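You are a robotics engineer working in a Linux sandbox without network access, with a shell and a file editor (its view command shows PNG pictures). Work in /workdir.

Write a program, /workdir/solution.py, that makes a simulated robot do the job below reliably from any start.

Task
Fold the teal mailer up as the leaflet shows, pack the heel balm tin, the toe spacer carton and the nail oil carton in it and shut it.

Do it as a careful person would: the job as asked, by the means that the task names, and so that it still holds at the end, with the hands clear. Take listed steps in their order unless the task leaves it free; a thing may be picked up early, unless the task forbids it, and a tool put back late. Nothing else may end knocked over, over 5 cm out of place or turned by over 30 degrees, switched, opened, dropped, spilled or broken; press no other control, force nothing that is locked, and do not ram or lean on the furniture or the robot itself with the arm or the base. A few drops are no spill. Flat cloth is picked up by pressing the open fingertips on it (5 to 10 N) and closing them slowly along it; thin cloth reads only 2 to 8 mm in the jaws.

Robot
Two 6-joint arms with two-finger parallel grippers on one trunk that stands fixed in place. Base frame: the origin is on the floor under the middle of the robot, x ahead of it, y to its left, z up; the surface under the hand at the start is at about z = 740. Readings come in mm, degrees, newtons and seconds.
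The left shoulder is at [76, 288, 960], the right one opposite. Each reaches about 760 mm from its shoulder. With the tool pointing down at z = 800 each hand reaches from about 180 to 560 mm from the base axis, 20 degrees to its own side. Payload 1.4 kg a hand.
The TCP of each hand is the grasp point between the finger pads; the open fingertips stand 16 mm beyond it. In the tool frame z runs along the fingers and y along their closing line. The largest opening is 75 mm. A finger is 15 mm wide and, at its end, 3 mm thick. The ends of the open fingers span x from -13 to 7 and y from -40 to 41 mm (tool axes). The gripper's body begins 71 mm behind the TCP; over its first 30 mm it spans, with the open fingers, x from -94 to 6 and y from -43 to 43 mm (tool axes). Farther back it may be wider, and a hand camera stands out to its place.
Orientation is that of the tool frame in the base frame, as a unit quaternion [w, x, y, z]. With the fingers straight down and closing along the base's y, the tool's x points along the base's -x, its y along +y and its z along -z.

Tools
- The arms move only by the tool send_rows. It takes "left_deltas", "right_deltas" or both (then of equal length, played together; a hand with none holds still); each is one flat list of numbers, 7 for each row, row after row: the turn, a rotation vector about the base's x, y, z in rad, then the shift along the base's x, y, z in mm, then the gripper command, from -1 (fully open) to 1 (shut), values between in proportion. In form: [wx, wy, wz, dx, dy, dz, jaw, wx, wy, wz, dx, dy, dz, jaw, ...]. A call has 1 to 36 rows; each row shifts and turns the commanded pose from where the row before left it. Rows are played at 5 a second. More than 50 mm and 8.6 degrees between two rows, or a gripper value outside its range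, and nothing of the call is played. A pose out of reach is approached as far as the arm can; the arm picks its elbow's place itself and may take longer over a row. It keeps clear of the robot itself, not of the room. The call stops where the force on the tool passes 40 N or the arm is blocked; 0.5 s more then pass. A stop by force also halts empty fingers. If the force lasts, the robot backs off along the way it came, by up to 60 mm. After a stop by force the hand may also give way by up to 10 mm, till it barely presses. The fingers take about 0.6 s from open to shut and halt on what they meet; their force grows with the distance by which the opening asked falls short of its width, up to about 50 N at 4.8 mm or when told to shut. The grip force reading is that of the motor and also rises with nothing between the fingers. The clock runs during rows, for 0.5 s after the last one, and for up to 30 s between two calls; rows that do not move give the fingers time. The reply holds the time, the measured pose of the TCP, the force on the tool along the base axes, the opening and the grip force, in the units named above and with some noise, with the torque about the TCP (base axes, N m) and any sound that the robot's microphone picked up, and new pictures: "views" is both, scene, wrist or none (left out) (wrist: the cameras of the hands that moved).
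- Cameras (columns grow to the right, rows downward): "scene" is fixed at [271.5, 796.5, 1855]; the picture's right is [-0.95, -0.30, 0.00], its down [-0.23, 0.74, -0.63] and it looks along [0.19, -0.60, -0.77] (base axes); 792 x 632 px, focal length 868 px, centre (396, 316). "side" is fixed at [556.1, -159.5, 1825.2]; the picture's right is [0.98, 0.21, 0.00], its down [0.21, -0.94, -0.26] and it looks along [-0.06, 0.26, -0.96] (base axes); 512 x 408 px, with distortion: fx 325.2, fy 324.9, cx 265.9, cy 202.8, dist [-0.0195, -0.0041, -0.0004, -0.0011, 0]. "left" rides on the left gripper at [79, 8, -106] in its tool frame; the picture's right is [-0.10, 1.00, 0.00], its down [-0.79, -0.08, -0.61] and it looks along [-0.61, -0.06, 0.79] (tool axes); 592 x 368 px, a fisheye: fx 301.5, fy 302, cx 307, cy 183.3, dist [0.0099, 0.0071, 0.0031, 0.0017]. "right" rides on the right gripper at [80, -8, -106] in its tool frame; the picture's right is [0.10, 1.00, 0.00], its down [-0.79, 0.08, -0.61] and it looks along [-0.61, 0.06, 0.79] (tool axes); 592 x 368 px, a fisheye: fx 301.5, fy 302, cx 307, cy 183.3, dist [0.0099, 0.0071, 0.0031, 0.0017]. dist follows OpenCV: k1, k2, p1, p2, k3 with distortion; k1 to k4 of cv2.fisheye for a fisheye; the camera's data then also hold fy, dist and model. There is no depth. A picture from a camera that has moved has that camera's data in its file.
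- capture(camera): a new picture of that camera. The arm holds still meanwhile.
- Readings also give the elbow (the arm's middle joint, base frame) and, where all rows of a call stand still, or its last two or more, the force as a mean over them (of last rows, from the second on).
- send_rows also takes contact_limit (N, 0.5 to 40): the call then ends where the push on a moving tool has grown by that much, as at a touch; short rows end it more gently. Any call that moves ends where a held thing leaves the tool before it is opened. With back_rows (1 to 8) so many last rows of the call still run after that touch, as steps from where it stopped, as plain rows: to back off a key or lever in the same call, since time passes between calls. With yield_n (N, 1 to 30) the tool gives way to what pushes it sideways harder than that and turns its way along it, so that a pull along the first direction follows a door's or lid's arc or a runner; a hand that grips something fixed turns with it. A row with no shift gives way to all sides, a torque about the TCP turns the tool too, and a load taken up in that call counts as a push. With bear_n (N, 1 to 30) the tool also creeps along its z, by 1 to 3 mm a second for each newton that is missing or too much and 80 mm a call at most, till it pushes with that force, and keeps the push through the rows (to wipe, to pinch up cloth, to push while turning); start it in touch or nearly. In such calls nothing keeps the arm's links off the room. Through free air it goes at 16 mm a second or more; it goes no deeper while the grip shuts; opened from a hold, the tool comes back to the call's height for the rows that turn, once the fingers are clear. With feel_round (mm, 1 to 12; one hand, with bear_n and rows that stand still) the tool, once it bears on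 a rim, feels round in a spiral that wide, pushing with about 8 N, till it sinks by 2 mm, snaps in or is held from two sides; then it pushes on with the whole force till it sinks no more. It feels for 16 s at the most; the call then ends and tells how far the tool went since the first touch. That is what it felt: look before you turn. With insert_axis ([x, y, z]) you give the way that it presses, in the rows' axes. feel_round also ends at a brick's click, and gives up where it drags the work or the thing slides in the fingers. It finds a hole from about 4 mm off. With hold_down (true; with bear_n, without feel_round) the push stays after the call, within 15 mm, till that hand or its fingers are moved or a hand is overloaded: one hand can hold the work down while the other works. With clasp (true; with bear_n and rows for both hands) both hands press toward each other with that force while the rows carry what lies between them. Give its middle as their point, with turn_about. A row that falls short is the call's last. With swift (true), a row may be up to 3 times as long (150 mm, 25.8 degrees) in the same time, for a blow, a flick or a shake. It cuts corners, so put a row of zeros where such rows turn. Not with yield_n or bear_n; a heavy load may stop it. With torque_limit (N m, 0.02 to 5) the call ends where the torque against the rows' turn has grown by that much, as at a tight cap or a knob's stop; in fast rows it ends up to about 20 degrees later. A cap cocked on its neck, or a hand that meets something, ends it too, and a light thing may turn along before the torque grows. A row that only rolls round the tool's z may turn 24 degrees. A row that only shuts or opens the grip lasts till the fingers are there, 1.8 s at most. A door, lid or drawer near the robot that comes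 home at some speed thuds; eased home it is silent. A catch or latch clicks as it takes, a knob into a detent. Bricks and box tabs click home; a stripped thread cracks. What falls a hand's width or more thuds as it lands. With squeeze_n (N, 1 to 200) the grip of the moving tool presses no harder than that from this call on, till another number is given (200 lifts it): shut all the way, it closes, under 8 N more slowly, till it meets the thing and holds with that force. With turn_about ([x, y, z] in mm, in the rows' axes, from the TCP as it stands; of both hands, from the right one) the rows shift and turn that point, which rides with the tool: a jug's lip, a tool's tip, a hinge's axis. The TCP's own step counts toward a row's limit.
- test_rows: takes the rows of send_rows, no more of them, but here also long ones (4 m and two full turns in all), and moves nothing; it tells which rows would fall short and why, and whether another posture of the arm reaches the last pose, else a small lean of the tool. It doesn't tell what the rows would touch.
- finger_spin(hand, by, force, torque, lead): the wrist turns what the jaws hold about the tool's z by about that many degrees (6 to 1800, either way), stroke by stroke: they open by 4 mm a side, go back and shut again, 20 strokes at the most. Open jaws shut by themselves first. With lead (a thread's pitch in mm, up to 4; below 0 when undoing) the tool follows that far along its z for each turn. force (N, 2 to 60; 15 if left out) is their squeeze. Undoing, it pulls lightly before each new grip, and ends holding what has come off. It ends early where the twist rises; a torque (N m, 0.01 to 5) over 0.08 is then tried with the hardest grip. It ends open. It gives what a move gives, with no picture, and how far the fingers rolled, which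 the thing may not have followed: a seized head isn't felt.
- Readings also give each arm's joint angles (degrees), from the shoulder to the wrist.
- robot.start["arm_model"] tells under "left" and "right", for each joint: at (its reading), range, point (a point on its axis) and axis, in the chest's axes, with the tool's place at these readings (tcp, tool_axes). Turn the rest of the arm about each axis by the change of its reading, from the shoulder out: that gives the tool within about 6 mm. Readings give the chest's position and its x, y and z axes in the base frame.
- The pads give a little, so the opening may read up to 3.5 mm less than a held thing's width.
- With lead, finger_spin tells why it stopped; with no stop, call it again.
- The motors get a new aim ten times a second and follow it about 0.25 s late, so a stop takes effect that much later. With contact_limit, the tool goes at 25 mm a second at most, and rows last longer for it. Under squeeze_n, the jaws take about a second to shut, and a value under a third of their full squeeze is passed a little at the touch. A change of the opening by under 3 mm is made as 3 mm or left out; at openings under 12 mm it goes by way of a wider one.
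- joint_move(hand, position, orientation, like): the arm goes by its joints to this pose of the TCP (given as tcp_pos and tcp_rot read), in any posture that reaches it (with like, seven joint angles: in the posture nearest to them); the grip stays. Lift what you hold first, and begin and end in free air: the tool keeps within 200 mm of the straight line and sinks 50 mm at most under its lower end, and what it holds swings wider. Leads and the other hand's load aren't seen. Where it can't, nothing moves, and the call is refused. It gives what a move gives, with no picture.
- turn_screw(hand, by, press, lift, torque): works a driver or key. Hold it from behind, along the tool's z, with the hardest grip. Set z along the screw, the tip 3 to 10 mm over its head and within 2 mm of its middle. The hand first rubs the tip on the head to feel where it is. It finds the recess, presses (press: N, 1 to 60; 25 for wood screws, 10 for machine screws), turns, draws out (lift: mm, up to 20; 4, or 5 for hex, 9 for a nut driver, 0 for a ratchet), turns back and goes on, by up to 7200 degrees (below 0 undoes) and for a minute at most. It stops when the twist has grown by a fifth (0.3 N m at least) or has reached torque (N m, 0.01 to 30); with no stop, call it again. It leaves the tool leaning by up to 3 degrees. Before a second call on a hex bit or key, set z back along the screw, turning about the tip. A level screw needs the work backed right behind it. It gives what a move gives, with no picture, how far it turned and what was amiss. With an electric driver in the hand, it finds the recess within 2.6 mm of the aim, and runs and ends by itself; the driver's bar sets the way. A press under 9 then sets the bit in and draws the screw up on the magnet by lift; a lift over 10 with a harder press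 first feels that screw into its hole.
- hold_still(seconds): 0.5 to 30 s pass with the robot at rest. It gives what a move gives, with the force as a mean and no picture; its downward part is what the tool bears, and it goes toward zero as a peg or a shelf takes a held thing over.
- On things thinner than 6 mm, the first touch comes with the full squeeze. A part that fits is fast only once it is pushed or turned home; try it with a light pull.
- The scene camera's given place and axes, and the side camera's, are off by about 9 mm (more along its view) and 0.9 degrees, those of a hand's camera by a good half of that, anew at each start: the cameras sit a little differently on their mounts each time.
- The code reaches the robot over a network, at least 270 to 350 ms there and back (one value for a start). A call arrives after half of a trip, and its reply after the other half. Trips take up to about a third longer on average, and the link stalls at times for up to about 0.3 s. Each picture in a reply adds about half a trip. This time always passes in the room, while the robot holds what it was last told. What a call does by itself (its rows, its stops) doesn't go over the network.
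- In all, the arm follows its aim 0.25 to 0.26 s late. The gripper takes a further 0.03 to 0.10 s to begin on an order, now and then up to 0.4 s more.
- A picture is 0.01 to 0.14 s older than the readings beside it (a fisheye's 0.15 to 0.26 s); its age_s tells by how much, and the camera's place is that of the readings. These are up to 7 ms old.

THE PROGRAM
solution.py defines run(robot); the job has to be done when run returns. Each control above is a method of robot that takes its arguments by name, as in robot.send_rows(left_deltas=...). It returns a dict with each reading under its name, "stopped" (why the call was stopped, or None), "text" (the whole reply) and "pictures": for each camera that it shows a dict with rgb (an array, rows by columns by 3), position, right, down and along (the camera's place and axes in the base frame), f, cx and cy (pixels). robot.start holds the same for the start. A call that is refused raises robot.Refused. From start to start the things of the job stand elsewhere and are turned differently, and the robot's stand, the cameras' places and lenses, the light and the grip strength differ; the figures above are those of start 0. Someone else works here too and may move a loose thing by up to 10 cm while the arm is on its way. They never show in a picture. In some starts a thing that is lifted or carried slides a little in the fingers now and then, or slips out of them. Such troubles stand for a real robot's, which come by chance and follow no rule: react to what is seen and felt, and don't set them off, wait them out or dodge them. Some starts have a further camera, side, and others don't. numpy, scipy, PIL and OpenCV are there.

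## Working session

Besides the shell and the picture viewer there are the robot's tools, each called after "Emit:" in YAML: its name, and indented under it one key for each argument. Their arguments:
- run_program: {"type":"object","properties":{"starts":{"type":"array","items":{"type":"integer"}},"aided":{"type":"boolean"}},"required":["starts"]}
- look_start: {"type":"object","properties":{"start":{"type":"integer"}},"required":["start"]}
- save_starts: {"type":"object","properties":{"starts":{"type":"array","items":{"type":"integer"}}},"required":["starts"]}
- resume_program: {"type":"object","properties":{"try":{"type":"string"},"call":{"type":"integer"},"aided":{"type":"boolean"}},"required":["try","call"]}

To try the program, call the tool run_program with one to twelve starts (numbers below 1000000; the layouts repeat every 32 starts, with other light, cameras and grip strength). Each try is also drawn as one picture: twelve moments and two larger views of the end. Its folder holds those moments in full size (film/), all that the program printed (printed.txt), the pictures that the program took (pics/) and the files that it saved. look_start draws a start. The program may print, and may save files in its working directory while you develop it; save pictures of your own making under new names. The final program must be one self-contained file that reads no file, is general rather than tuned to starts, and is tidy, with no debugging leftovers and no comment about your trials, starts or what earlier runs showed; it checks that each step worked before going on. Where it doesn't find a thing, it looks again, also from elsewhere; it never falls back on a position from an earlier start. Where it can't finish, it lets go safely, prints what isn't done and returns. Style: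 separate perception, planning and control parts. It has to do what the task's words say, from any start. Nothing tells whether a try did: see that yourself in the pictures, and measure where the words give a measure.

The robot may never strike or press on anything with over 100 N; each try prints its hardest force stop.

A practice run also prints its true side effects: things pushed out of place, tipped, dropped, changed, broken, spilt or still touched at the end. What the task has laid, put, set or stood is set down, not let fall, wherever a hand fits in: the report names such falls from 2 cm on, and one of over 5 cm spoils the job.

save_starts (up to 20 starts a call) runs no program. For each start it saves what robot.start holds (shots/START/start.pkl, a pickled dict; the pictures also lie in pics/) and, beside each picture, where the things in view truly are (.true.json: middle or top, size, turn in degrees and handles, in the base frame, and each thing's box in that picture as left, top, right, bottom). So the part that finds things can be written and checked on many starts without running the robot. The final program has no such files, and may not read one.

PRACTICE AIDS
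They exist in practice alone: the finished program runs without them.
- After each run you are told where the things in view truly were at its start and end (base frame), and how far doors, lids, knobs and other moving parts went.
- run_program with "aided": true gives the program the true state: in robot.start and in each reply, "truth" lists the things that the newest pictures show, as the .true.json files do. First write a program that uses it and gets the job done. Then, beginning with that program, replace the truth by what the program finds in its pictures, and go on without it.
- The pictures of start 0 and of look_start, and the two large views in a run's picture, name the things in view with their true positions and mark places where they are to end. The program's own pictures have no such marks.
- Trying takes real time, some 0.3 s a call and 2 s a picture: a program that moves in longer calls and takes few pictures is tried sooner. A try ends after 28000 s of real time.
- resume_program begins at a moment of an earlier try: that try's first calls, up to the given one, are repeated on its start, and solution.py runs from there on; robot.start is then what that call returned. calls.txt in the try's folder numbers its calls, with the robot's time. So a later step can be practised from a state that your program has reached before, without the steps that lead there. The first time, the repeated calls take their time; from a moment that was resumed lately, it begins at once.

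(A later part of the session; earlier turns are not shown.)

```bash
cd /workdir && cat dev/cam.py dev/model0.py; cat tab.py; python3 tab.py; cat dev/mont.py last.sh
```

```text
class Cam:
    def __init__(s,P):
        s.rgb=P['rgb']; s.pos=np.array(P['position'],float)
        U,_,V=np.linalg.svd(np.c_[P['right'],P['down'],P['along']]); s.R=U@V
        s.f=np.array([P['f'],P.get('fy',P['f'])]); s.c=np.array([P['cx'],P['cy']]); s.model=P.get('model'); s.k=np.array(P.get('dist',np.zeros(5)))
    def pix(s,X):
        if s.model=='fisheye':
            r=np.hypot(X[...,0],X[...,1])+1e-9; t=np.arctan2(r,X[...,2]); t2=t*t; k=s.k
            n=X[...,:2]*(t*(1+t2*(k[0]+t2*(k[1]+t2*(k[2]+t2*k[3]))))/r)[...,None]
        else:
            n=X[...,:2]/X[...,2:]
            if s.model:
                k=s.k; x,y=n[...,0],n[...,1]; r2=x*x+y*y; g=1+r2*(k[0]+r2*(k[1]+r2*k[4]))
                n=np.stack([x*g+2*k[2]*x*y+k[3]*(r2+2*x*x),y*g+k[2]*(r2+2*y*y)+2*k[3]*x*y],-1)
        return n*s.f+s.c-0.5
    def proj(s,X): return s.pix((np.asarray(X,float)-s.pos)@s.R)
    def rect(s,o,ex,ey,xr,yr,k):
        a,b=np.meshgrid(np.arange(xr[0],xr[1],1/k),np.arange(yr[0],yr[1],1/k))
        uv=s.proj(np.array(o)+a[...,None]*np.array(ex)+b[...,None]*np.array(ey)).astype(np.float32)
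        return cv2.remap(s.rgb,uv[...,0],uv[...,1],cv2.INTER_CUBIC)
def grid(im,xr,yr,k,st=10,lab=20):
    im=im.copy();ov=im.copy()
    for x in range(int(np.ceil(xr[0]/st))*st,xr[1],st):
        X=int((x-xr[0])*k); cv2.line(ov,(X,0),(X,im.shape[0]),(255,255,0),1)
        if x%lab==0: cv2.putText(im,str(x),(X+1,12),0,0.38,(255,0,0),1);cv2.putText(ov,str(x),(X+1,12),0,0.38,(255,0,0),1)
    for y in range(int(np.ceil(yr[0]/st))*st,yr[1],st):
        Y=int((y-yr[0])*k); cv2.line(ov,(0,Y),(im.shape[1],Y),(255,255,0),1)
        if y%lab==0: cv2.putText(im,str(y),(1,Y-1),0,0.38,(255,0,0),1);cv2.putText(ov,str(y),(1,Y-1),0,0.38,(255,0,0),1)
    return cv2.addWeighted(im,0.75,ov,0.25,0)
def wr(n,im): cv2.imwrite(n,im[...,::-1])
T=2.8
def mirror(poly): return [(u,-v) for u,v in poly[::-1]]
def build():
    P={}
    def add(n,par,pt,ax,poly): P[n]=dict(name=n,parent=par,pt=np.array([*pt,0.]),ax=np.array([*ax,0.]),poly=np.array([(u,v,0.) for u,v in poly]))
    add('base',None,(0,0),(0,1),[(-61.5,-103),(61.5,-103),(61.5,103),(-61.5,103)])
    notch=[(-124.7+10*np.sin(a),10*np.cos(a)) for a in np.linspace(0,np.pi,7)]
    add('front','base',(-61.5,0),(0,1),[(-124.7,-99.8),(-61.5,-99.8),(-61.5,99.8),(-124.7,99.8)]+notch)
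    add('back','base',(61.5,0),(0,-1),[(61.5,-99.8),(124.7,-99.8),(124.7,99.8),(61.5,99.8)])
    add('lid','back',(124.7,0),(0,-1),[(124.7,-91.8),(244,-91.8),(244,91.8),(124.7,91.8)])
    arc=[(283+18*np.cos(a),69.5+18*np.sin(a)) for a in np.linspace(0,np.pi/2,4)]
    add('tuck','lid',(244,0),(0,-1),[(244,-87.5)]+mirror(arc)+arc+[(244,87.5)])
    ear=[(64.5,99.8),(122.7,99.8),(120.5,134),(106.5,158),(68,158),(64.5,154)]
    for s,sd in ((1,'L'),(-1,'R')):
        m=(lambda p:p) if s>0 else mirror
        add('fe'+sd,'front',(0,s*99.8),(s,0),m([(-u,v) for u,v in ear[::-1]]))
        add('be'+sd,'back',(0,s*99.8),(s,0),m(ear))
        add('out'+sd,'base',(0,s*103),(s,0),m([(-62.5,103),(62.5,103),(62.5,166.4),(-62.5,166.4)]))
        add('top'+sd,'out'+sd,(0,s*166.4),(s,0),m([(-58.5,166.4),(58.5,166.4),(58.5,173.1),(-58.5,173.1)]))
        add('in'+sd,'top'+sd,(0,s*173.1),(s,0),m([(-58.5,173.1),(58.5,173.1),(55.5,234.7),(-55.5,234.7)]))
        add('wing'+sd,'lid',(0,s*91.8),(s,0),m([(128,91.8),(236,91.8),(218,146.5),(178,146.5),(158,134),(140,119),(130,104)]))
    return P
PAN=build()
def inside(poly,pts):
    x,y=pts[...,0],pts[...,1]; r=np.zeros(x.shape,bool)
    for a,b in zip(poly,np.roll(poly,-1,0)):
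        if a[1]!=b[1]: r^=((a[1]>y)!=(b[1]>y))&(x<a[0]+(y-a[1])*(b[0]-a[0])/(b[1]-a[1]))
    return r
def flat_outline(step=6):
    pts=[];nrm=[];tag=[]
    for n,p in PAN.items():
        for k,(a,b) in enumerate(zip(p['poly'],np.roll(p['poly'],-1,0))):
            d=b-a;l=np.linalg.norm(d);m=max(1,int(l/step));nn=np.array([d[1],-d[0],0])/l
            for t in (np.arange(m)+.5)/m:
                x=a+t*d
                if not any(inside(q['poly'],np.array([x+nn*1,x+nn*7])).any() for q in PAN.values()): pts.append(x);nrm.append(nn);tag.append((n,k))
    return np.array(pts),np.array(nrm),tag
OUT,OUTN,OUTT=flat_outline()
def teal(rgb):
    f=cv2.GaussianBlur(rgb.astype(np.float32),(0,0),0.7)
    return (np.minimum(f[...,1],f[...,2]*1.1)-f[...,0])/(f[...,1]+10)
def samp(im,uv): return cv2.remap(im,uv[...,0].astype(np.float32),uv[...,1].astype(np.float32),cv2.INTER_LINEAR,borderValue=np.nan)
def fit_flat(c,R,p,ranges=(25,15,8,4,3,3)):
    """R,p: mailer frame in camera's world. refine by 6 dof"""
    red=c.rgb[...,0].astype(np.float32); te=teal(c.rgb)
    for w in ranges:
        cp=(c.pos-p)@R
        X=OUT.copy(); X[:,2]=np.where(((cp-OUT)*OUTN).sum(1)>0,-T/2,T/2)
        W=X@R.T+p; uv=c.proj(W); tg=c.proj(W+np.cross([0,0,1],OUTN)@R.T)-uv; n=np.c_[tg[:,1],-tg[:,0]]; n/=np.linalg.norm(n,axis=1)[:,None]
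        n*=np.sign(((c.proj(W+OUTN@R.T)-uv)*n).sum(1))[:,None]
        s=np.arange(-w-4,w+4.1,.5); g=uv[:,None]+s[None,:,None]*n[:,None]
        r=samp(red,g); t=samp(te,g)
        ok=(t[:,:-16]>.25)&(t[:,16:]<.12)&(r[:,16:]>r[:,:-16]+40)
        sc=np.nan_to_num((r[:,10:-6]-r[:,6:-10])*ok)*np.exp(-.5*(s[8:-8]/w)**2)
        j=sc.argmax(1); good=sc.max(1)>12; I=np.arange(len(j))
        seg=np.nan_to_num(r[I[:,None],j[:,None]+8+np.arange(-5,6)]); d=np.maximum(np.diff(seg,axis=1),0)**2
        off=s[j+8]+.5*(d*np.arange(-4.5,5)).sum(1)/(d.sum(1)+1e-6)
        tgt=uv+off[:,None]*n
        for it in range(3):
            def res(x): return ((c.proj(X[good]@(rv(x[:3]/100)@R).T+p+x[3:])-tgt[good])*n[good]).sum(1)
            r0=res(np.zeros(6)); J=np.array([res(e*.01)-r0 for e in np.eye(6)]).T/.01
            wt=1/(1+(r0/max(.6,w/5))**2)
            x=-np.linalg.solve(J.T@(J*wt[:,None])+1e-2*np.eye(6),J.T@(wt*r0)); R=rv(x[:3]/100)@R; p=p+x[3:]
    mm=r0/np.abs(((c.proj(X[good]@R.T+p+OUTN[good]@R.T)-c.proj(X[good]@R.T+p))*n[good]).sum(1))
    return R,p,good,r0,mm
import json,pickle,glob,numpy as np
for s in range(32):
    d=pickle.load(open(f'shots/{s}/start.pkl','rb'))
    T={}
    for f in glob.glob(f'shots/{s}/pics/*.true.json'):
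        for t in json.load(open(f))['things']: T[t['name']]=t
    m=T['teal mailer']
    print(s,list(d['pictures']),m['centre'],m['size'],m['yaw'],'| cam',d['pictures']['scene']['position'],d['pictures']['scene']['f'], d['pictures']['scene']['rgb'].shape)
    print('    ',[(n,t.get('centre',t.get('top')),t.get('size'),t.get('yaw')) for n,t in T.items() if 'wall' not in n and ' ear' not in n and n!='teal mailer'], d['left_tcp_pos'],d['right_tcp_pos'])
0 ['scene', 'right', 'left', 'side'] [357.0, 34.0, 741.0] [206.0, 123.0, 3.0] -76.0 | cam [ 271.5  796.5 1855. ] 868.2 (632, 792, 3)
     [('heel balm tin', [579.0, -226.0, 756.0], [50.0, 50.0, 17.0], 132.0), ('teal mailer inside', [360.0, 35.0, 743.0], [162.0, 96.0], -76.0), ('toe spacer carton', [524.0, -285.0, 756.0], [76.0, 42.0, 17.0], 137.0), ('nail oil carton', [473.0, -340.0, 757.0], [84.0, 30.0, 18.0], 142.0)] [324.2, 74.0, 954.1] [324.9, -224.1, 1012.0]
1 ['scene', 'right', 'left', 'side'] [471.0, 233.0, 741.0] [206.0, 123.0, 3.0] -78.0 | cam [  92.2 1343.3 1895.6] 868.2 (632, 792, 3)
     [('heel balm tin', [454.0, -249.0, 756.0], [50.0, 50.0, 17.0], 8.0), ('teal mailer inside', [475.0, 234.0, 743.0], [162.0, 96.0], -78.0), ('toe spacer carton', [435.0, -170.0, 756.0], [76.0, 42.0, 17.0], 14.0), ('nail oil carton', [418.0, -97.0, 757.0], [84.0, 30.0, 18.0], 19.0), ('order board', [436.0, -173.0, 744.0], [130.0, 240.0, 8.0], 14.0)] [351.5, 182.6, 953.0] [310.5, -120.8, 953.5]
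2 ['scene', 'right', 'left', 'side'] [306.0, 136.0, 741.0] [206.0, 123.0, 3.0] -75.0 | cam [ 259.5  691.1 1558.1] 680.2 (632, 792, 3)
     [('heel balm tin', [518.0, -147.0, 756.0], [50.0, 50.0, 17.0], 95.0), ('teal mailer inside', [310.0, 137.0, 743.0], [162.0, 96.0], -75.0), ('toe spacer carton', [438.0, -162.0, 756.0], [76.0, 42.0, 17.0], 101.0), ('nail oil carton', [364.0, -176.0, 757.0], [84.0, 30.0, 18.0], 106.0), ('order board', [441.0, -161.0, 744.0], [130.0, 240.0, 8.0], 100.0)] [250.6, 105.7, 1022.5] [288.8, -167.4, 988.3]
3 ['scene', 'right', 'left', 'side'] [405.0, 256.0, 741.0] [206.0, 123.0, 3.0] -127.0 | cam [-125.1 1088.3 1625.2] 868.2 (632, 792, 3)
     [('heel balm tin', [262.0, -85.0, 756.0], [50.0, 50.0, 17.0], -100.0), ('teal mailer inside', [408.0, 254.0, 743.0], [162.0, 96.0], -127.0), ('toe spacer carton', [342.0, -93.0, 756.0], [76.0, 42.0, 17.0], -95.0), ('nail oil carton', [417.0, -100.0, 757.0], [84.0, 30.0, 18.0], -90.0), ('order board', [339.0, -92.0, 744.0], [130.0, 240.0, 8.0], -95.0), ('teal mailer right lid wing', [485.0, 53.0, 741.0], None, None)] [297.7, 259.3, 984.7] [320.7, -86.5, 953.3]
4 ['scene', 'right', 'left', 'side'] [448.0, 195.0, 741.0] [206.0, 123.0, 3.0] -105.0 | cam [ 258.9  783.8 1400.4] 669.4 (632, 792, 3)
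     [('heel balm tin', [447.0, -228.0, 756.0], [50.0, 50.0, 17.0], -54.0), ('teal mailer inside', [452.0, 194.0, 743.0], [162.0, 96.0], -105.0), ('toe spacer carton', [507.0, -174.0, 756.0], [76.0, 42.0, 17.0], -49.0), ('nail oil carton', [564.0, -125.0, 757.0], [84.0, 30.0, 18.0], -44.0)] [292.7, 162.1, 994.7] [264.3, -457.0, 1003.6]
5 ['scene', 'right', 'left', 'side'] [393.0, 211.0, 741.0] [206.0, 123.0, 3.0] -78.0 | cam [ 946.1  452.4 1522.6] 612.5 (632, 792, 3)
     [('heel balm tin', [478.0, -283.0, 756.0], [50.0, 50.0, 17.0], 33.0), ('teal mailer inside', [397.0, 212.0, 743.0], [162.0, 96.0], -78.0), ('toe spacer carton', [428.0, -219.0, 756.0], [76.0, 42.0, 17.0], 38.0), ('nail oil carton', [382.0, -160.0, 757.0], [84.0, 30.0, 18.0], 43.0), ('order board', [430.0, -221.0, 744.0], [130.0, 240.0, 8.0], 38.0)] [310.5, 119.3, 953.1] [307.1, -127.5, 988.3]
6 ['scene', 'right', 'left', 'side'] [470.0, 353.0, 741.0] [206.0, 123.0, 3.0] -74.0 | cam [ 262.3 -570.3 1590.6] 868.2 (632, 792, 3)
     [('heel balm tin', [423.0, -137.0, 756.0], [50.0, 50.0, 17.0], -63.0), ('teal mailer inside', [474.0, 354.0, 743.0], [162.0, 96.0], -74.0), ('toe spacer carton', [492.0, -94.0, 756.0], [76.0, 42.0, 17.0], -58.0), ('nail oil carton', [556.0, -55.0, 757.0], [84.0, 30.0, 18.0], -53.0)] [325.1, 291.0, 1025.8] [297.4, -404.1, 951.1]
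7 ['scene', 'right', 'left', 'side'] [374.0, 121.0, 741.0] [206.0, 123.0, 3.0] -104.0 | cam [ 348.   682.3 1459. ] 630.5 (632, 792, 3)
     [('heel balm tin', [421.0, -224.0, 756.0], [50.0, 50.0, 17.0], -153.0), ('teal mailer inside', [378.0, 120.0, 743.0], [162.0, 96.0], -104.0), ('toe spacer carton', [464.0, -293.0, 756.0], [76.0, 42.0, 17.0], -148.0), ('nail oil carton', [504.0, -356.0, 757.0], [84.0, 30.0, 18.0], -143.0), ('teal mailer right lid wing', [527.0, -35.0, 741.0], None, None)] [268.2, 56.4, 953.2] [228.3, -503.2, 1000.4]
8 ['scene', 'right', 'left', 'side'] [355.0, 279.0, 741.0] [206.0, 123.0, 3.0] -89.0 | cam [ 280.9 -538.2 1624.3] 868.2 (632, 792, 3)
     [('heel balm tin', [345.0, -125.0, 756.0], [50.0, 50.0, 17.0], -76.0), ('teal mailer inside', [359.0, 279.0, 743.0], [162.0, 96.0], -89.0), ('toe spacer carton', [421.0, -98.0, 756.0], [76.0, 42.0, 17.0], -70.0), ('nail oil carton', [492.0, -73.0, 757.0], [84.0, 30.0, 18.0], -65.0)] [323.6, 289.8, 951.8] [294.4, -413.3, 951.2]
9 ['scene', 'right', 'left', 'side'] [471.0, 69.0, 741.0] [206.0, 123.0, 3.0] -57.0 | cam [ 403.9  575.8 1582.7] 647.9 (632, 792, 3)
     [('heel balm tin', [597.0, -354.0, 756.0], [50.0, 50.0, 17.0], 59.0), ('teal mailer inside', [475.0, 71.0, 743.0], [162.0, 96.0], -57.0), ('toe spacer carton', [524.0, -320.0, 756.0], [76.0, 42.0, 17.0], 65.0), ('nail oil carton', [456.0, -287.0, 757.0], [84.0, 30.0, 18.0], 70.0)] [272.5, 29.1, 953.9] [265.5, -582.3, 955.3]
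10 ['scene', 'right', 'left', 'side'] [372.0, 156.0, 741.0] [206.0, 123.0, 3.0] -103.0 | cam [ 286.2  489.5 1652. ] 659.3 (632, 792, 3)
     [('heel balm tin', [511.0, -99.0, 756.0], [50.0, 50.0, 17.0], 154.0), ('teal mailer inside', [375.0, 155.0, 743.0], [162.0, 96.0], -103.0), ('toe spacer carton', [482.0, -175.0, 756.0], [76.0, 42.0, 17.0], 159.0), ('nail oil carton', [456.0, -245.0, 757.0], [84.0, 30.0, 18.0], 164.0), ('teal mailer right lid wing', [527.0, 2.0, 741.0], None, None)] [257.5, 86.9, 1006.4] [257.8, -464.6, 1012.5]
11 ['scene', 'right', 'left', 'side'] [403.0, -1.0, 741.0] [206.0, 123.0, 3.0] -55.0 | cam [  21.5 -746.9 1364.3] 833.4 (632, 792, 3)
     [('heel balm tin', [325.0, -248.0, 756.0], [50.0, 50.0, 17.0], -173.0), ('teal mailer inside', [406.0, 2.0, 743.0], [162.0, 96.0], -55.0), ('toe spacer carton', [342.0, -327.0, 756.0], [76.0, 42.0, 17.0], -168.0), ('nail oil carton', [358.0, -401.0, 757.0], [84.0, 30.0, 18.0], -163.0), ('order board', [341.0, -324.0, 744.0], [130.0, 240.0, 8.0], -168.0), ('teal mailer left lid wing', [489.0, 200.0, 741.0], None, None)] [272.8, 19.6, 954.0] [291.8, -266.8, 1013.7]
12 ['scene', 'right', 'left', 'side'] [432.0, 80.0, 741.0] [206.0, 123.0, 3.0] -110.0 | cam [ 200.2  339.6 1681.2] 663.2 (632, 792, 3)
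     [('heel balm tin', [512.0, -217.0, 756.0], [50.0, 50.0, 17.0], 178.0), ('teal mailer inside', [436.0, 79.0, 743.0], [162.0, 96.0], -110.0), ('toe spacer carton', [516.0, -298.0, 756.0], [76.0, 42.0, 17.0], -177.0), ('nail oil carton', [520.0, -373.0, 757.0], [84.0, 30.0, 18.0], -172.0)] [266.4, 58.6, 987.6] [269.5, -577.8, 954.4]
13 ['scene', 'right', 'left', 'side'] [446.0, 69.0, 741.0] [206.0, 123.0, 3.0] -108.0 | cam [-152.5  783.  2246.7] 868.2 (632, 792, 3)
     [('heel balm tin', [354.0, -211.0, 756.0], [50.0, 50.0, 17.0], 172.0), ('teal mailer inside', [450.0, 68.0, 743.0], [162.0, 96.0], -108.0), ('toe spacer carton', [351.0, -292.0, 756.0], [76.0, 42.0, 17.0], 178.0), ('nail oil carton', [347.0, -367.0, 757.0], [84.0, 30.0, 18.0], -177.0), ('order board', [351.0, -289.0, 744.0], [130.0, 240.0, 8.0], 177.0)] [273.1, 16.9, 953.8] [331.8, -287.5, 1029.8]
14 ['scene', 'right', 'left', 'side'] [333.0, 173.0, 741.0] [206.0, 123.0, 3.0] -104.0 | cam [  64.2  979.3 1709. ] 868.2 (632, 792, 3)
     [('heel balm tin', [294.0, -322.0, 756.0], [50.0, 50.0, 17.0], -15.0), ('teal mailer inside', [337.0, 172.0, 743.0], [162.0, 96.0], -104.0), ('toe spacer carton', [307.0, -242.0, 756.0], [76.0, 42.0, 17.0], -9.0), ('nail oil carton', [320.0, -168.0, 757.0], [84.0, 30.0, 18.0], -4.0), ('order board', [307.0, -245.0, 744.0], [130.0, 240.0, 8.0], -9.0), ('teal mailer right lid wing', [486.0, 17.0, 741.0], None, None)] [264.0, 73.9, 1014.6] [338.4, -202.3, 952.7]
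15 ['scene', 'right', 'left', 'side'] [435.0, 121.0, 741.0] [206.0, 123.0, 3.0] -115.0 | cam [ 584.8  594.3 1607.6] 661.3 (632, 792, 3)
     [('heel balm tin', [565.0, -183.0, 756.0], [50.0, 50.0, 17.0], 108.0), ('teal mailer inside', [439.0, 119.0, 743.0], [162.0, 96.0], -115.0), ('toe spacer carton', [490.0, -215.0, 756.0], [76.0, 42.0, 17.0], 113.0), ('nail oil carton', [421.0, -244.0, 757.0], [84.0, 30.0, 18.0], 118.0), ('teal mailer right lid wing', [555.0, -62.0, 741.0], None, None)] [325.3, 72.3, 954.0] [244.5, -482.2, 1010.5]
16 ['scene', 'right', 'left', 'side'] [390.0, 177.0, 741.0] [206.0, 123.0, 3.0] -86.0 | cam [ 154.8 -618.3 1862.2] 868.2 (632, 792, 3)
     [('heel balm tin', [477.0, -246.0, 756.0], [50.0, 50.0, 17.0], 48.0), ('teal mailer inside', [394.0, 178.0, 743.0], [162.0, 96.0], -86.0), ('toe spacer carton', [412.0, -197.0, 756.0], [76.0, 42.0, 17.0], 53.0), ('nail oil carton', [352.0, -152.0, 757.0], [84.0, 30.0, 18.0], 58.0), ('order board', [415.0, -199.0, 744.0], [130.0, 240.0, 8.0], 53.0)] [312.8, 111.5, 989.6] [352.6, -176.6, 953.4]
17 ['scene', 'right', 'left', 'side'] [461.0, 253.0, 741.0] [206.0, 123.0, 3.0] -126.0 | cam [ 473.2  576.8 1688.5] 667.2 (632, 792, 3)
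     [('heel balm tin', [540.0, -80.0, 756.0], [50.0, 50.0, 17.0], 113.0), ('teal mailer inside', [464.0, 250.0, 743.0], [162.0, 96.0], -126.0), ('toe spacer carton', [468.0, -118.0, 756.0], [76.0, 42.0, 17.0], 118.0), ('nail oil carton', [402.0, -153.0, 757.0], [84.0, 30.0, 18.0], 123.0), ('teal mailer right lid wing', [544.0, 51.0, 741.0], None, None)] [329.8, 219.3, 952.9] [283.2, -432.9, 952.2]
18 ['scene', 'right', 'left', 'side'] [464.0, 138.0, 741.0] [206.0, 123.0, 3.0] -92.0 | cam [ 208.3  414.8 1666.6] 639.8 (632, 792, 3)
     [('heel balm tin', [558.0, -162.0, 756.0], [50.0, 50.0, 17.0], 170.0), ('teal mailer inside', [468.0, 138.0, 743.0], [162.0, 96.0], -92.0), ('toe spacer carton', [551.0, -243.0, 756.0], [76.0, 42.0, 17.0], 175.0), ('nail oil carton', [545.0, -317.0, 757.0], [84.0, 30.0, 18.0], -180.0)] [258.3, 84.3, 1017.0] [301.9, -547.4, 953.8]
19 ['scene', 'right', 'left', 'side'] [448.0, 123.0, 741.0] [206.0, 123.0, 3.0] -87.0 | cam [ 313.   617.1 1529.1] 746.0 (632, 792, 3)
     [('heel balm tin', [401.0, -197.0, 756.0], [50.0, 50.0, 17.0], -155.0), ('teal mailer inside', [452.0, 123.0, 743.0], [162.0, 96.0], -87.0), ('toe spacer carton', [442.0, -267.0, 756.0], [76.0, 42.0, 17.0], -150.0), ('nail oil carton', [479.0, -332.0, 757.0], [84.0, 30.0, 18.0], -145.0), ('order board', [440.0, -265.0, 744.0], [130.0, 240.0, 8.0], -150.0)] [269.5, 48.7, 992.9] [338.4, -201.5, 976.6]
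20 ['scene', 'right', 'left', 'side'] [365.0, -18.0, 741.0] [206.0, 123.0, 3.0] -123.0 | cam [ 225.8  692.9 1339.8] 868.2 (632, 792, 3)
     [('heel balm tin', [386.0, -335.0, 756.0], [50.0, 50.0, 17.0], 82.0), ('teal mailer inside', [368.0, -20.0, 743.0], [162.0, 96.0], -123.0), ('toe spacer carton', [306.0, -332.0, 756.0], [76.0, 42.0, 17.0], 88.0), ('nail oil carton', [231.0, -328.0, 757.0], [84.0, 30.0, 18.0], 93.0), ('order board', [309.0, -332.0, 744.0], [130.0, 240.0, 8.0], 87.0), ('teal mailer right lid wing', [457.0, -216.0, 741.0], None, None)] [269.3, -30.7, 954.7] [282.1, -393.9, 952.7]
21 ['scene', 'right', 'left', 'side'] [465.0, 249.0, 741.0] [206.0, 123.0, 3.0] -66.0 | cam [ 344.6 1105.1 1669.9] 868.2 (632, 792, 3)
     [('heel balm tin', [559.0, -85.0, 756.0], [50.0, 50.0, 17.0], 98.0), ('teal mailer inside', [468.0, 250.0, 743.0], [162.0, 96.0], -66.0), ('toe spacer carton', [480.0, -104.0, 756.0], [76.0, 42.0, 17.0], 104.0), ('nail oil carton', [407.0, -121.0, 757.0], [84.0, 30.0, 18.0], 109.0)] [317.7, 234.4, 1026.4] [355.9, -479.2, 951.8]
22 ['scene', 'right', 'left', 'side'] [457.0, 189.0, 741.0] [206.0, 123.0, 3.0] -89.0 | cam [ 301.9  600.6 1625.6] 639.0 (632, 792, 3)
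     [('heel balm tin', [759.0, -187.0, 756.0], [50.0, 50.0, 17.0], 65.0), ('teal mailer inside', [461.0, 189.0, 743.0], [162.0, 96.0], -89.0), ('toe spacer carton', [683.0, -160.0, 756.0], [76.0, 42.0, 17.0], 71.0), ('nail oil carton', [612.0, -135.0, 757.0], [84.0, 30.0, 18.0], 76.0)] [298.6, 148.5, 1012.5] [266.7, -458.5, 993.3]
23 ['scene', 'right', 'left', 'side'] [405.0, 69.0, 741.0] [206.0, 123.0, 3.0] -89.0 | cam [ 175.3  943.  1525.7] 868.2 (632, 792, 3)
     [('heel balm tin', [460.0, -300.0, 756.0], [50.0, 50.0, 17.0], -63.0), ('teal mailer inside', [409.0, 70.0, 743.0], [162.0, 96.0], -89.0), ('toe spacer carton', [529.0, -258.0, 756.0], [76.0, 42.0, 17.0], -58.0), ('nail oil carton', [593.0, -218.0, 757.0], [84.0, 30.0, 18.0], -53.0)] [271.2, 37.9, 953.9] [276.9, -572.9, 955.7]
24 ['scene', 'right', 'left', 'side'] [436.0, 176.0, 741.0] [206.0, 123.0, 3.0] -76.0 | cam [ 134.  -812.5 1902.2] 868.2 (632, 792, 3)
     [('heel balm tin', [658.0, -270.0, 756.0], [50.0, 50.0, 17.0], 66.0), ('teal mailer inside', [440.0, 177.0, 743.0], [162.0, 96.0], -76.0), ('toe spacer carton', [582.0, -244.0, 756.0], [76.0, 42.0, 17.0], 71.0), ('nail oil carton', [511.0, -220.0, 757.0], [84.0, 30.0, 18.0], 76.0)] [303.7, 141.3, 983.8] [252.2, -477.9, 1002.4]
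25 ['scene', 'right', 'left', 'side'] [460.0, 90.0, 741.0] [206.0, 123.0, 3.0] -75.0 | cam [ 400.8  687.9 1540. ] 681.3 (632, 792, 3)
     [('heel balm tin', [347.0, -311.0, 756.0], [50.0, 50.0, 17.0], -4.0), ('teal mailer inside', [464.0, 91.0, 743.0], [162.0, 96.0], -75.0), ('toe spacer carton', [346.0, -230.0, 756.0], [76.0, 42.0, 17.0], 1.0), ('nail oil carton', [345.0, -155.0, 757.0], [84.0, 30.0, 18.0], 6.0), ('order board', [346.0, -233.0, 744.0], [130.0, 240.0, 8.0], 1.0)] [256.5, 90.7, 1018.6] [308.4, -248.0, 952.6]
26 ['scene', 'right', 'left', 'side'] [391.0, 235.0, 741.0] [206.0, 123.0, 3.0] -85.0 | cam [ 170.4 1300.7 2042. ] 868.2 (632, 792, 3)
     [('heel balm tin', [248.0, -282.0, 756.0], [50.0, 50.0, 17.0], -70.0), ('teal mailer inside', [395.0, 235.0, 743.0], [162.0, 96.0], -85.0), ('toe spacer carton', [321.0, -247.0, 756.0], [76.0, 42.0, 17.0], -64.0), ('nail oil carton', [389.0, -215.0, 757.0], [84.0, 30.0, 18.0], -59.0), ('order board', [318.0, -248.0, 744.0], [130.0, 240.0, 8.0], -64.0), ('teal mailer right lid wing', [586.0, 137.0, 741.0], None, None)] [259.9, 77.9, 986.0] [313.6, -109.9, 991.4]
27 ['scene', 'right', 'left', 'side'] [397.0, 178.0, 741.0] [206.0, 123.0, 3.0] -101.0 | cam [-526.3  896.9 1943.9] 868.2 (632, 792, 3)
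     [('heel balm tin', [495.0, -274.0, 756.0], [50.0, 50.0, 17.0], 58.0), ('teal mailer inside', [401.0, 177.0, 743.0], [162.0, 96.0], -101.0), ('toe spacer carton', [422.0, -238.0, 756.0], [76.0, 42.0, 17.0], 63.0), ('nail oil carton', [355.0, -204.0, 757.0], [84.0, 30.0, 18.0], 68.0), ('order board', [425.0, -239.0, 744.0], [130.0, 240.0, 8.0], 63.0), ('teal mailer right lid wing', [558.0, 29.0, 741.0], None, None)] [261.8, 72.6, 998.2] [281.6, -178.5, 1006.0]
28 ['scene', 'right', 'left', 'side'] [421.0, 283.0, 741.0] [206.0, 123.0, 3.0] -92.0 | cam [  -4.9 1232.6 1542.3] 868.2 (632, 792, 3)
     [('heel balm tin', [287.0, -172.0, 756.0], [50.0, 50.0, 17.0], -80.0), ('teal mailer inside', [425.0, 282.0, 743.0], [162.0, 96.0], -92.0), ('toe spacer carton', [365.0, -150.0, 756.0], [76.0, 42.0, 17.0], -74.0), ('nail oil carton', [437.0, -130.0, 757.0], [84.0, 30.0, 18.0], -69.0), ('order board', [362.0, -151.0, 744.0], [130.0, 240.0, 8.0], -74.0), ('teal mailer right lid wing', [601.0, 160.0, 741.0], None, None)] [350.2, 183.0, 952.2] [326.6, -70.6, 953.7]
29 ['scene', 'right', 'left', 'side'] [374.0, 233.0, 741.0] [206.0, 123.0, 3.0] -76.0 | cam [  34.4  822.8 1341.5] 703.1 (632, 792, 3)
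     [('heel balm tin', [444.0, -214.0, 756.0], [50.0, 50.0, 17.0], 63.0), ('teal mailer inside', [378.0, 234.0, 743.0], [162.0, 96.0], -76.0), ('toe spacer carton', [369.0, -183.0, 756.0], [76.0, 42.0, 17.0], 68.0), ('nail oil carton', [300.0, -155.0, 757.0], [84.0, 30.0, 18.0], 73.0), ('order board', [372.0, -184.0, 744.0], [130.0, 240.0, 8.0], 68.0)] [353.6, 172.7, 953.4] [360.7, -159.1, 953.3]
30 ['scene', 'right', 'left', 'side'] [438.0, 176.0, 741.0] [206.0, 123.0, 3.0] -108.0 | cam [ -10.6  455.2 1626.1] 715.5 (632, 792, 3)
     [('heel balm tin', [495.0, -271.0, 756.0], [50.0, 50.0, 17.0], 81.0), ('teal mailer inside', [442.0, 175.0, 743.0], [162.0, 96.0], -108.0), ('toe spacer carton', [415.0, -266.0, 756.0], [76.0, 42.0, 17.0], 87.0), ('nail oil carton', [340.0, -261.0, 757.0], [84.0, 30.0, 18.0], 92.0), ('order board', [418.0, -266.0, 744.0], [130.0, 240.0, 8.0], 86.0)] [315.1, 113.8, 953.2] [374.7, -205.1, 952.7]
31 ['scene', 'right', 'left', 'side'] [404.0, 186.0, 741.0] [206.0, 123.0, 3.0] -119.0 | cam [-275.7  646.1 1726.4] 868.2 (632, 792, 3)
     [('heel balm tin', [450.0, -305.0, 756.0], [50.0, 50.0, 17.0], 15.0), ('teal mailer inside', [408.0, 184.0, 743.0], [162.0, 96.0], -119.0), ('toe spacer carton', [421.0, -229.0, 756.0], [76.0, 42.0, 17.0], 21.0), ('nail oil carton', [395.0, -159.0, 757.0], [84.0, 30.0, 18.0], 26.0), ('order board', [422.0, -232.0, 744.0], [130.0, 240.0, 8.0], 21.0), ('teal mailer right lid wing', [511.0, -4.0, 741.0], None, None)] [307.7, 126.3, 983.2] [305.7, -133.2, 953.6]
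import sys,cv2,numpy as np,glob,os
# mont.py out cols scale files...
out,cols,sc=sys.argv[1],int(sys.argv[2]),float(sys.argv[3])
ims=[]
for f in sys.argv[4:]:
    im=cv2.imread(f); im=cv2.resize(im,None,fx=sc,fy=sc,interpolation=cv2.INTER_AREA if sc<1 else cv2.INTER_CUBIC)
    cv2.putText(im,os.path.basename(f)[:-4],(3,14),0,0.5,(0,0,255),1); ims.append(im)
H=max(i.shape[0] for i in ims);W=max(i.shape[1] for i in ims)
ims=[cv2.copyMakeBorder(i,0,H-i.shape[0],0,W-i.shape[1],0) for i in ims]
while len(ims)%cols: ims.append(np.zeros_like(ims[0]))
cv2.imwrite(out,np.vstack([np.hstack(ims[i:i+cols]) for i in range(0,len(ims),cols)]))
cd /workdir; D=$(ls -d runs/* | tail -1); echo $D; cat $D/printed.txt
```

View /workdir/start0/pics/000_scene.png

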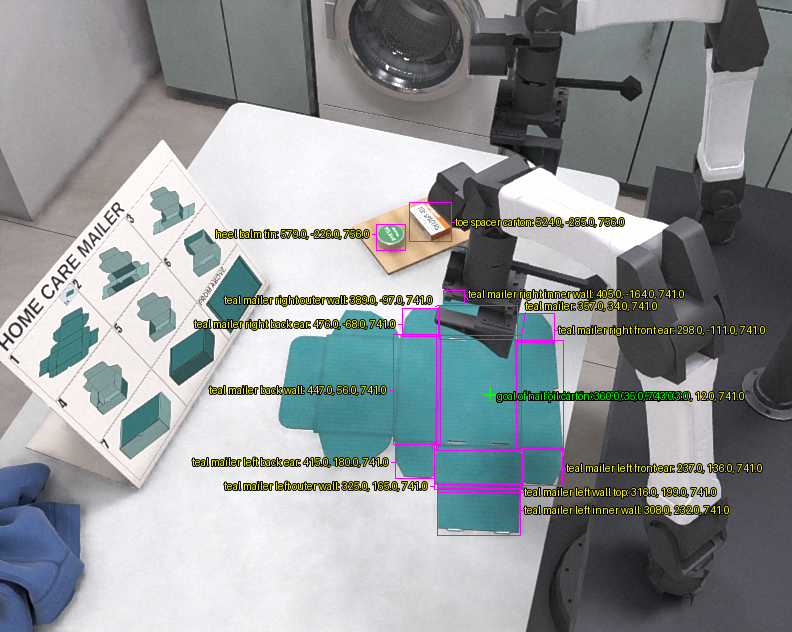

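```bash
cd /workdir && sh last.sh; ls runs/008_start0 runs/008_start0/pics runs/008_start0/film v; cat runs/008_start0/calls.txt | cut -c1-200
```

```text
runs/008_start0
1  l at [-111.4   61.4   99.7] err [-1.4  1.4 -0.3] [0.2 0.  0. ] F [ 0.9 -3.3  0. ] w 75.0 
2  r at [30.2 -8.7 31.9] err [0.2 1.3 1.9] [-0.3 -0.2 -0.1] F [-2.2 -1.1  0.6] w 0.0 
3  r at [ 27.8 -10.8  -1.1] err [-2.2 -0.8 -4.1] [-0.6  0.5 -0.2] F [-0.7 -1.7 14.3] w 0.0 
4  l at [-131.    25.7    4.9] err [-1.   0.7 -1.1] [ 0.  -0.1  0.3] F [0.2 0.3 1.2] w 75.0 
5 settle l at [-129.9   27.3    5.7] err [ 0.1  2.3 -0.3] [ 0.4  0.4 -0.2] F [-1.   1.6 -1.5] w 75.0 
6 settle l at [-130.2   21.9    6.5] err [-0.2 -3.1  0.5] [-0.6 -0.3  0.3] F [ 0.5 -0.4 -0.9] w 75.0 
7 settle l at [-130.8   27.     4.8] err [-0.8  2.  -1.2] [ 0.2  0.5 -0.2] F [ 0.3 -0.6  0.8] w 75.0 
8  l at [-131.4   28.     3.4] err [-1.4  3.   3.4] [ 0.5  0.4 -0.2] F [-0.6  0.8  9.2] w 74.8 
       M [357.0, 34.0, 741.0] 14.0 0
9  l at [-125.    27.7    3.6] err [-1.   2.7  3.6] [ 0.9  0.8 -0.2] F [-5.5  3.6  6.3] w 75.0 
10  l at [-122.2   27.3    3.8] err [1.8 2.3 3.8] [ 0.6  0.5 -0.1] F [-4.7 -0.5  2.9] w 75.0 
       M [357.0, 34.0, 741.0] 14.0 0
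11  l at [-122.2   27.     4.3] err [2.1 2.  0.3] [ 0.6  0.5 -0.1] F [-4.4 -1.3 -0.6] w 75.0 
       M [357.0, 34.0, 741.0] 14.0 0
12  l at [-121.9   27.1    7. ] err [ 2.1  2.1 -1. ] [ 0.6  0.5 -0.1] F [-4.5  0.6 -1.1] w 75.0 
       M [357.0, 34.0, 741.0] 14.0 0, front wall=3
13  l at [-103.3   27.1   17.7] err [19.6  2.1  3.7] [ 0.6 -3.4  0.9] F [-1.1  1.2 -0.2] w 75.0 
       M [357.0, 34.0, 741.0] 14.0 0, front wall=1
14  l at [-98.9  25.   27.8] err [20.8 -0.   3.8] [ 0.  -3.6  0.6] F [-0.2 -2.  -2.9] w 75.0 
       M [357.0, 34.0, 741.0] 14.0 0, front wall=1
runs/008_start0:
calls.txt
film
film.png
log.pkl
pics
printed.txt
solution.py
states.pkl

runs/008_start0/film:
00_0s.png
01_0s.png
02_8s.png
03_8s.png
04_13s.png
05_13s.png
06_20s.png
07_20s.png
08_26s.png
09_26s.png
10_28s.png
11_28s.png

runs/008_start0/pics:
000_left.json
000_left.png
000_right.json
000_right.png
000_scene.json
000_scene.png
000_side.json
000_side.png
010_left.json
010_left.png
013_left.json
013_left.png
014_left.json
014_left.png
015_left.json
015_left.png
016_left.json
016_left.png
018_left.json
018_left.png

v:
a.png
b.png
leaf0.png
scenes0.png
scenes1.png
scenes2.png
scenes3.png
1 4.2 s send_rows
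2 8.2 s send_rows
3 11.1 s send_rows
4 13.3 s send_rows
5 14.3 s send_rows
6 15.3 s send_rows
7 16.3 s send_rows
8 17.9 s send_rows
9 19.7 s send_rows
10 21.1 s send_rows
11 22.7 s send_rows
12 24.2 s send_rows
13 26.0 s send_rows
14 28.1 s send_rows
```

View /workdir/v/leaf0.png

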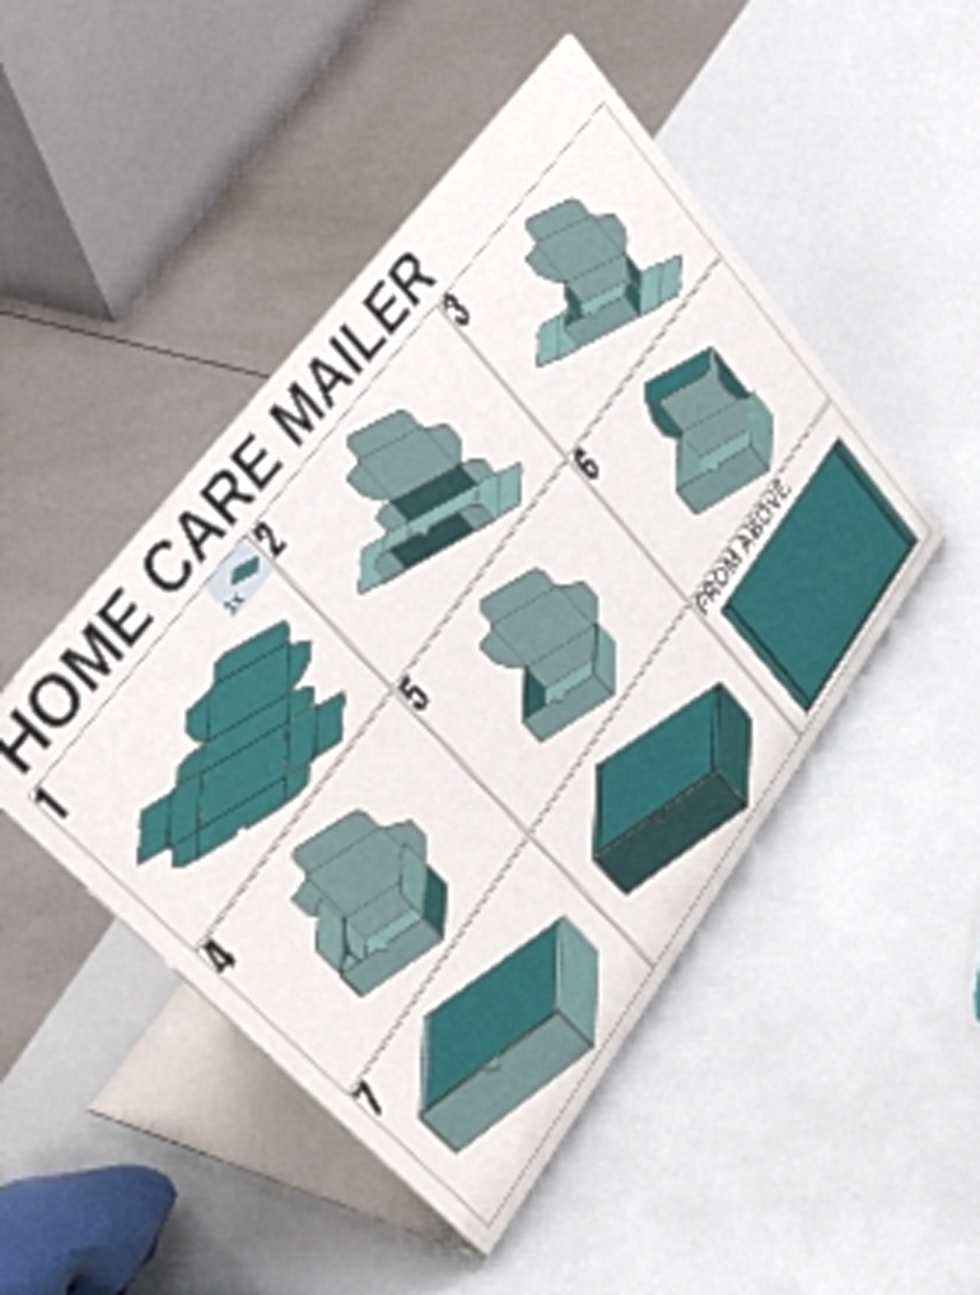

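View /workdir/runs/008_start0/film.png

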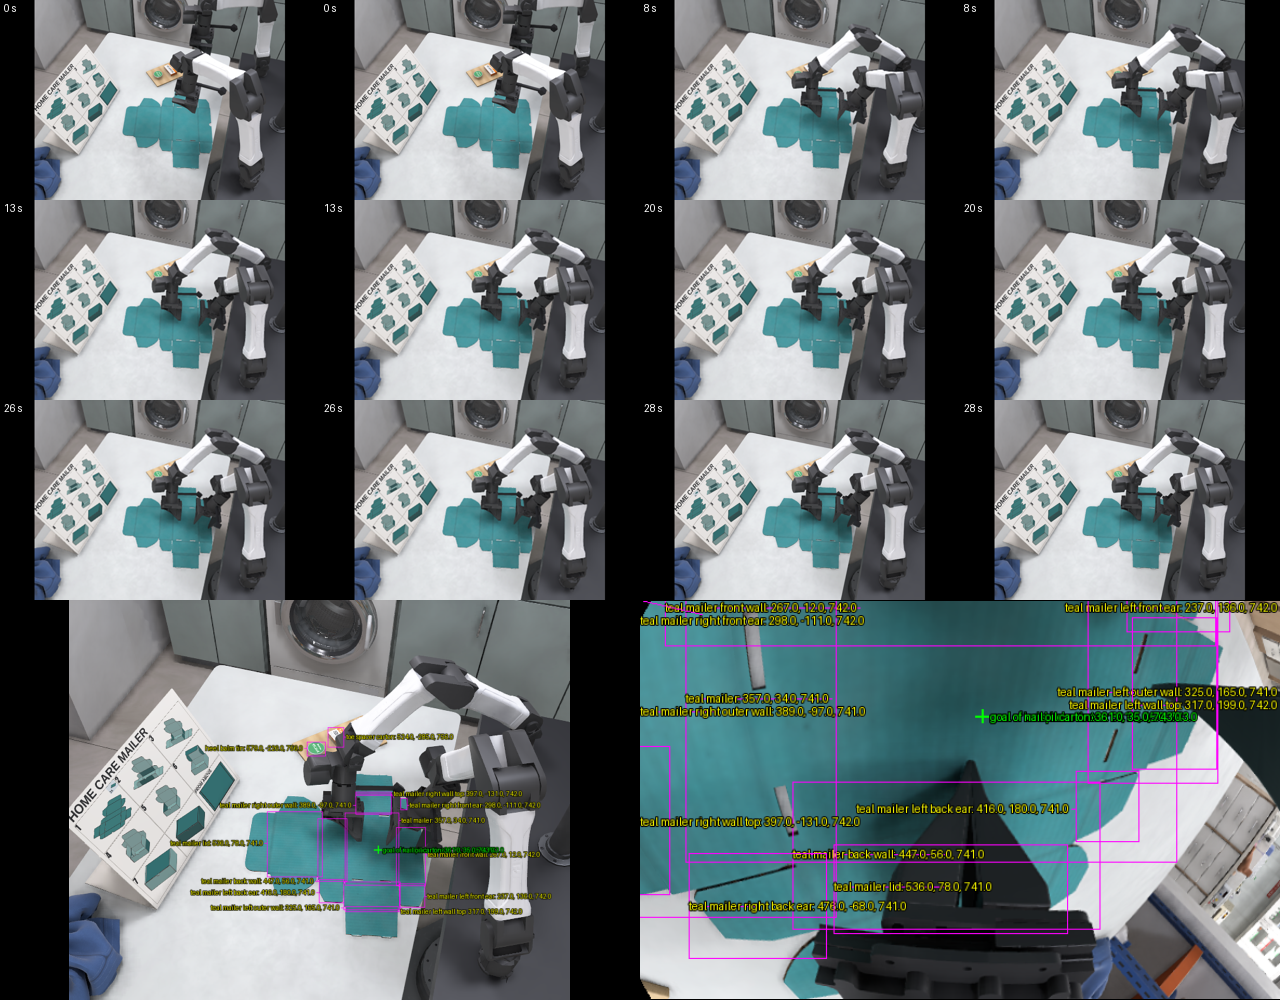

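```bash
cd /workdir && python3 dev/mont.py v/a.png 2 1.2 runs/008_start0/pics/01[0345]_left.png; cat shots/0/pics/000_scene.true.json | python3 -c "
import json,sys
d=json.load(sys.stdin)
print([k for k in d if k!='things'], {k:d[k] for k in d if k!='things'})
for t in d['things']: print(t)"
```

```text
['time_s'] {'time_s': 0.0}
{'name': 'teal mailer', 'centre': [357.0, 34.0, 741.0], 'size': [206.0, 123.0, 3.0], 'yaw': -76.0, 'tilt': 0, 'foot_top_z': [740.0, 743.0], 'box': [436, 335, 521, 450]}
{'name': 'heel balm tin', 'centre': [579.0, -226.0, 756.0], 'size': [50.0, 50.0, 17.0], 'yaw': 132.0, 'tilt': 0, 'foot_top_z': [748.0, 765.0], 'box': [376, 224, 405, 250]}
{'name': 'teal mailer inside', 'top': [360.0, 35.0, 743.0], 'size': [162.0, 96.0], 'yaw': -76.0}
{'name': 'toe spacer carton', 'centre': [524.0, -285.0, 756.0], 'size': [76.0, 42.0, 17.0], 'yaw': 137.0, 'tilt': 0, 'foot_top_z': [748.0, 765.0], 'box': [409, 202, 451, 241]}
{'name': 'nail oil carton', 'centre': [473.0, -340.0, 757.0], 'size': [84.0, 30.0, 18.0], 'yaw': 142.0, 'tilt': 0, 'foot_top_z': [748.0, 766.0]}
{'name': 'teal mailer front wall', 'centre': [266.0, 12.0, 741.0], 'moves': 'turns', 'axis': [-0.24, 0.97, 0.0], 'pivot': [297.0, 19.0, 741.0], 'now': 0.0, 'shut_open': [90.0, 0.0], 'box': [516, 340, 563, 451]}
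{'name': 'teal mailer left outer wall', 'centre': [325.0, 165.0, 741.0], 'moves': 'turns', 'axis': [0.97, 0.24, 0.0], 'pivot': [332.0, 134.0, 741.0], 'now': 0.0, 'shut_open': [90.0, 0.0], 'box': [434, 445, 523, 489]}
{'name': 'teal mailer left front ear', 'centre': [237.0, 136.0, 741.0], 'handles': [[236.0, 158.0, 741.0]], 'moves': 'turns', 'axis': [0.97, 0.24, 0.0], 'pivot': [242.0, 109.0, 741.0], 'now': -0.0, 'shut_open': [90.0, 0.0], 'box': [522, 448, 562, 485]}
{'name': 'teal mailer back wall', 'centre': [447.0, 56.0, 741.0], 'moves': 'turns', 'axis': [0.24, -0.97, 0.0], 'pivot': [416.0, 49.0, 741.0], 'now': -0.0, 'shut_open': [90.0, 0.0], 'box': [393, 334, 440, 444]}
{'name': 'teal mailer left wall top', 'centre': [316.0, 199.0, 741.0], 'moves': 'turns', 'axis': [0.97, 0.24, 0.0], 'pivot': [317.0, 196.0, 741.0], 'now': 0.0, 'shut_open': [90.0, 0.0], 'box': [437, 484, 520, 492]}
{'name': 'teal mailer left back ear', 'centre': [415.0, 180.0, 741.0], 'handles': [[406.0, 200.0, 741.0]], 'moves': 'turns', 'axis': [0.97, 0.24, 0.0], 'pivot': [424.0, 153.0, 741.0], 'now': 0.0, 'shut_open': [90.0, 0.0], 'box': [395, 441, 434, 478]}
{'name': 'teal mailer left inner wall', 'centre': [308.0, 232.0, 741.0], 'handles': [[303.0, 255.0, 741.0]], 'moves': 'turns', 'axis': [0.97, 0.24, 0.0], 'pivot': [315.0, 202.0, 741.0], 'now': 0.0, 'shut_open': [90.0, 0.0], 'box': [437, 488, 520, 535]}
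{'name': 'teal mailer right outer wall', 'centre': [389.0, -97.0, 741.0], 'moves': 'turns', 'axis': [-0.97, -0.24, 0.0], 'pivot': [381.0, -66.0, 741.0], 'now': 0.0, 'shut_open': [90.0, 0.0], 'box': [439, 305, 517, 339]}
{'name': 'teal mailer right front ear', 'centre': [298.0, -111.0, 741.0], 'handles': [[307.0, -132.0, 741.0]], 'moves': 'turns', 'axis': [-0.97, -0.24, 0.0], 'pivot': [289.0, -85.0, 741.0], 'now': -0.0, 'shut_open': [90.0, 0.0], 'box': [517, 313, 554, 342]}
{'name': 'teal mailer right inner wall', 'centre': [405.0, -164.0, 741.0], 'handles': [[411.0, -187.0, 741.0]], 'moves': 'turns', 'axis': [-0.97, -0.24, 0.0], 'pivot': [398.0, -134.0, 741.0], 'now': 0.0, 'shut_open': [90.0, 0.0], 'box': [443, 290, 464, 303]}
{'name': 'teal mailer right back ear', 'centre': [476.0, -68.0, 741.0], 'handles': [[477.0, -90.0, 741.0]], 'moves': 'turns', 'axis': [-0.97, -0.24, 0.0], 'pivot': [471.0, -41.0, 741.0], 'now': 0.0, 'shut_open': [90.0, 0.0], 'box': [402, 308, 438, 336]}
```

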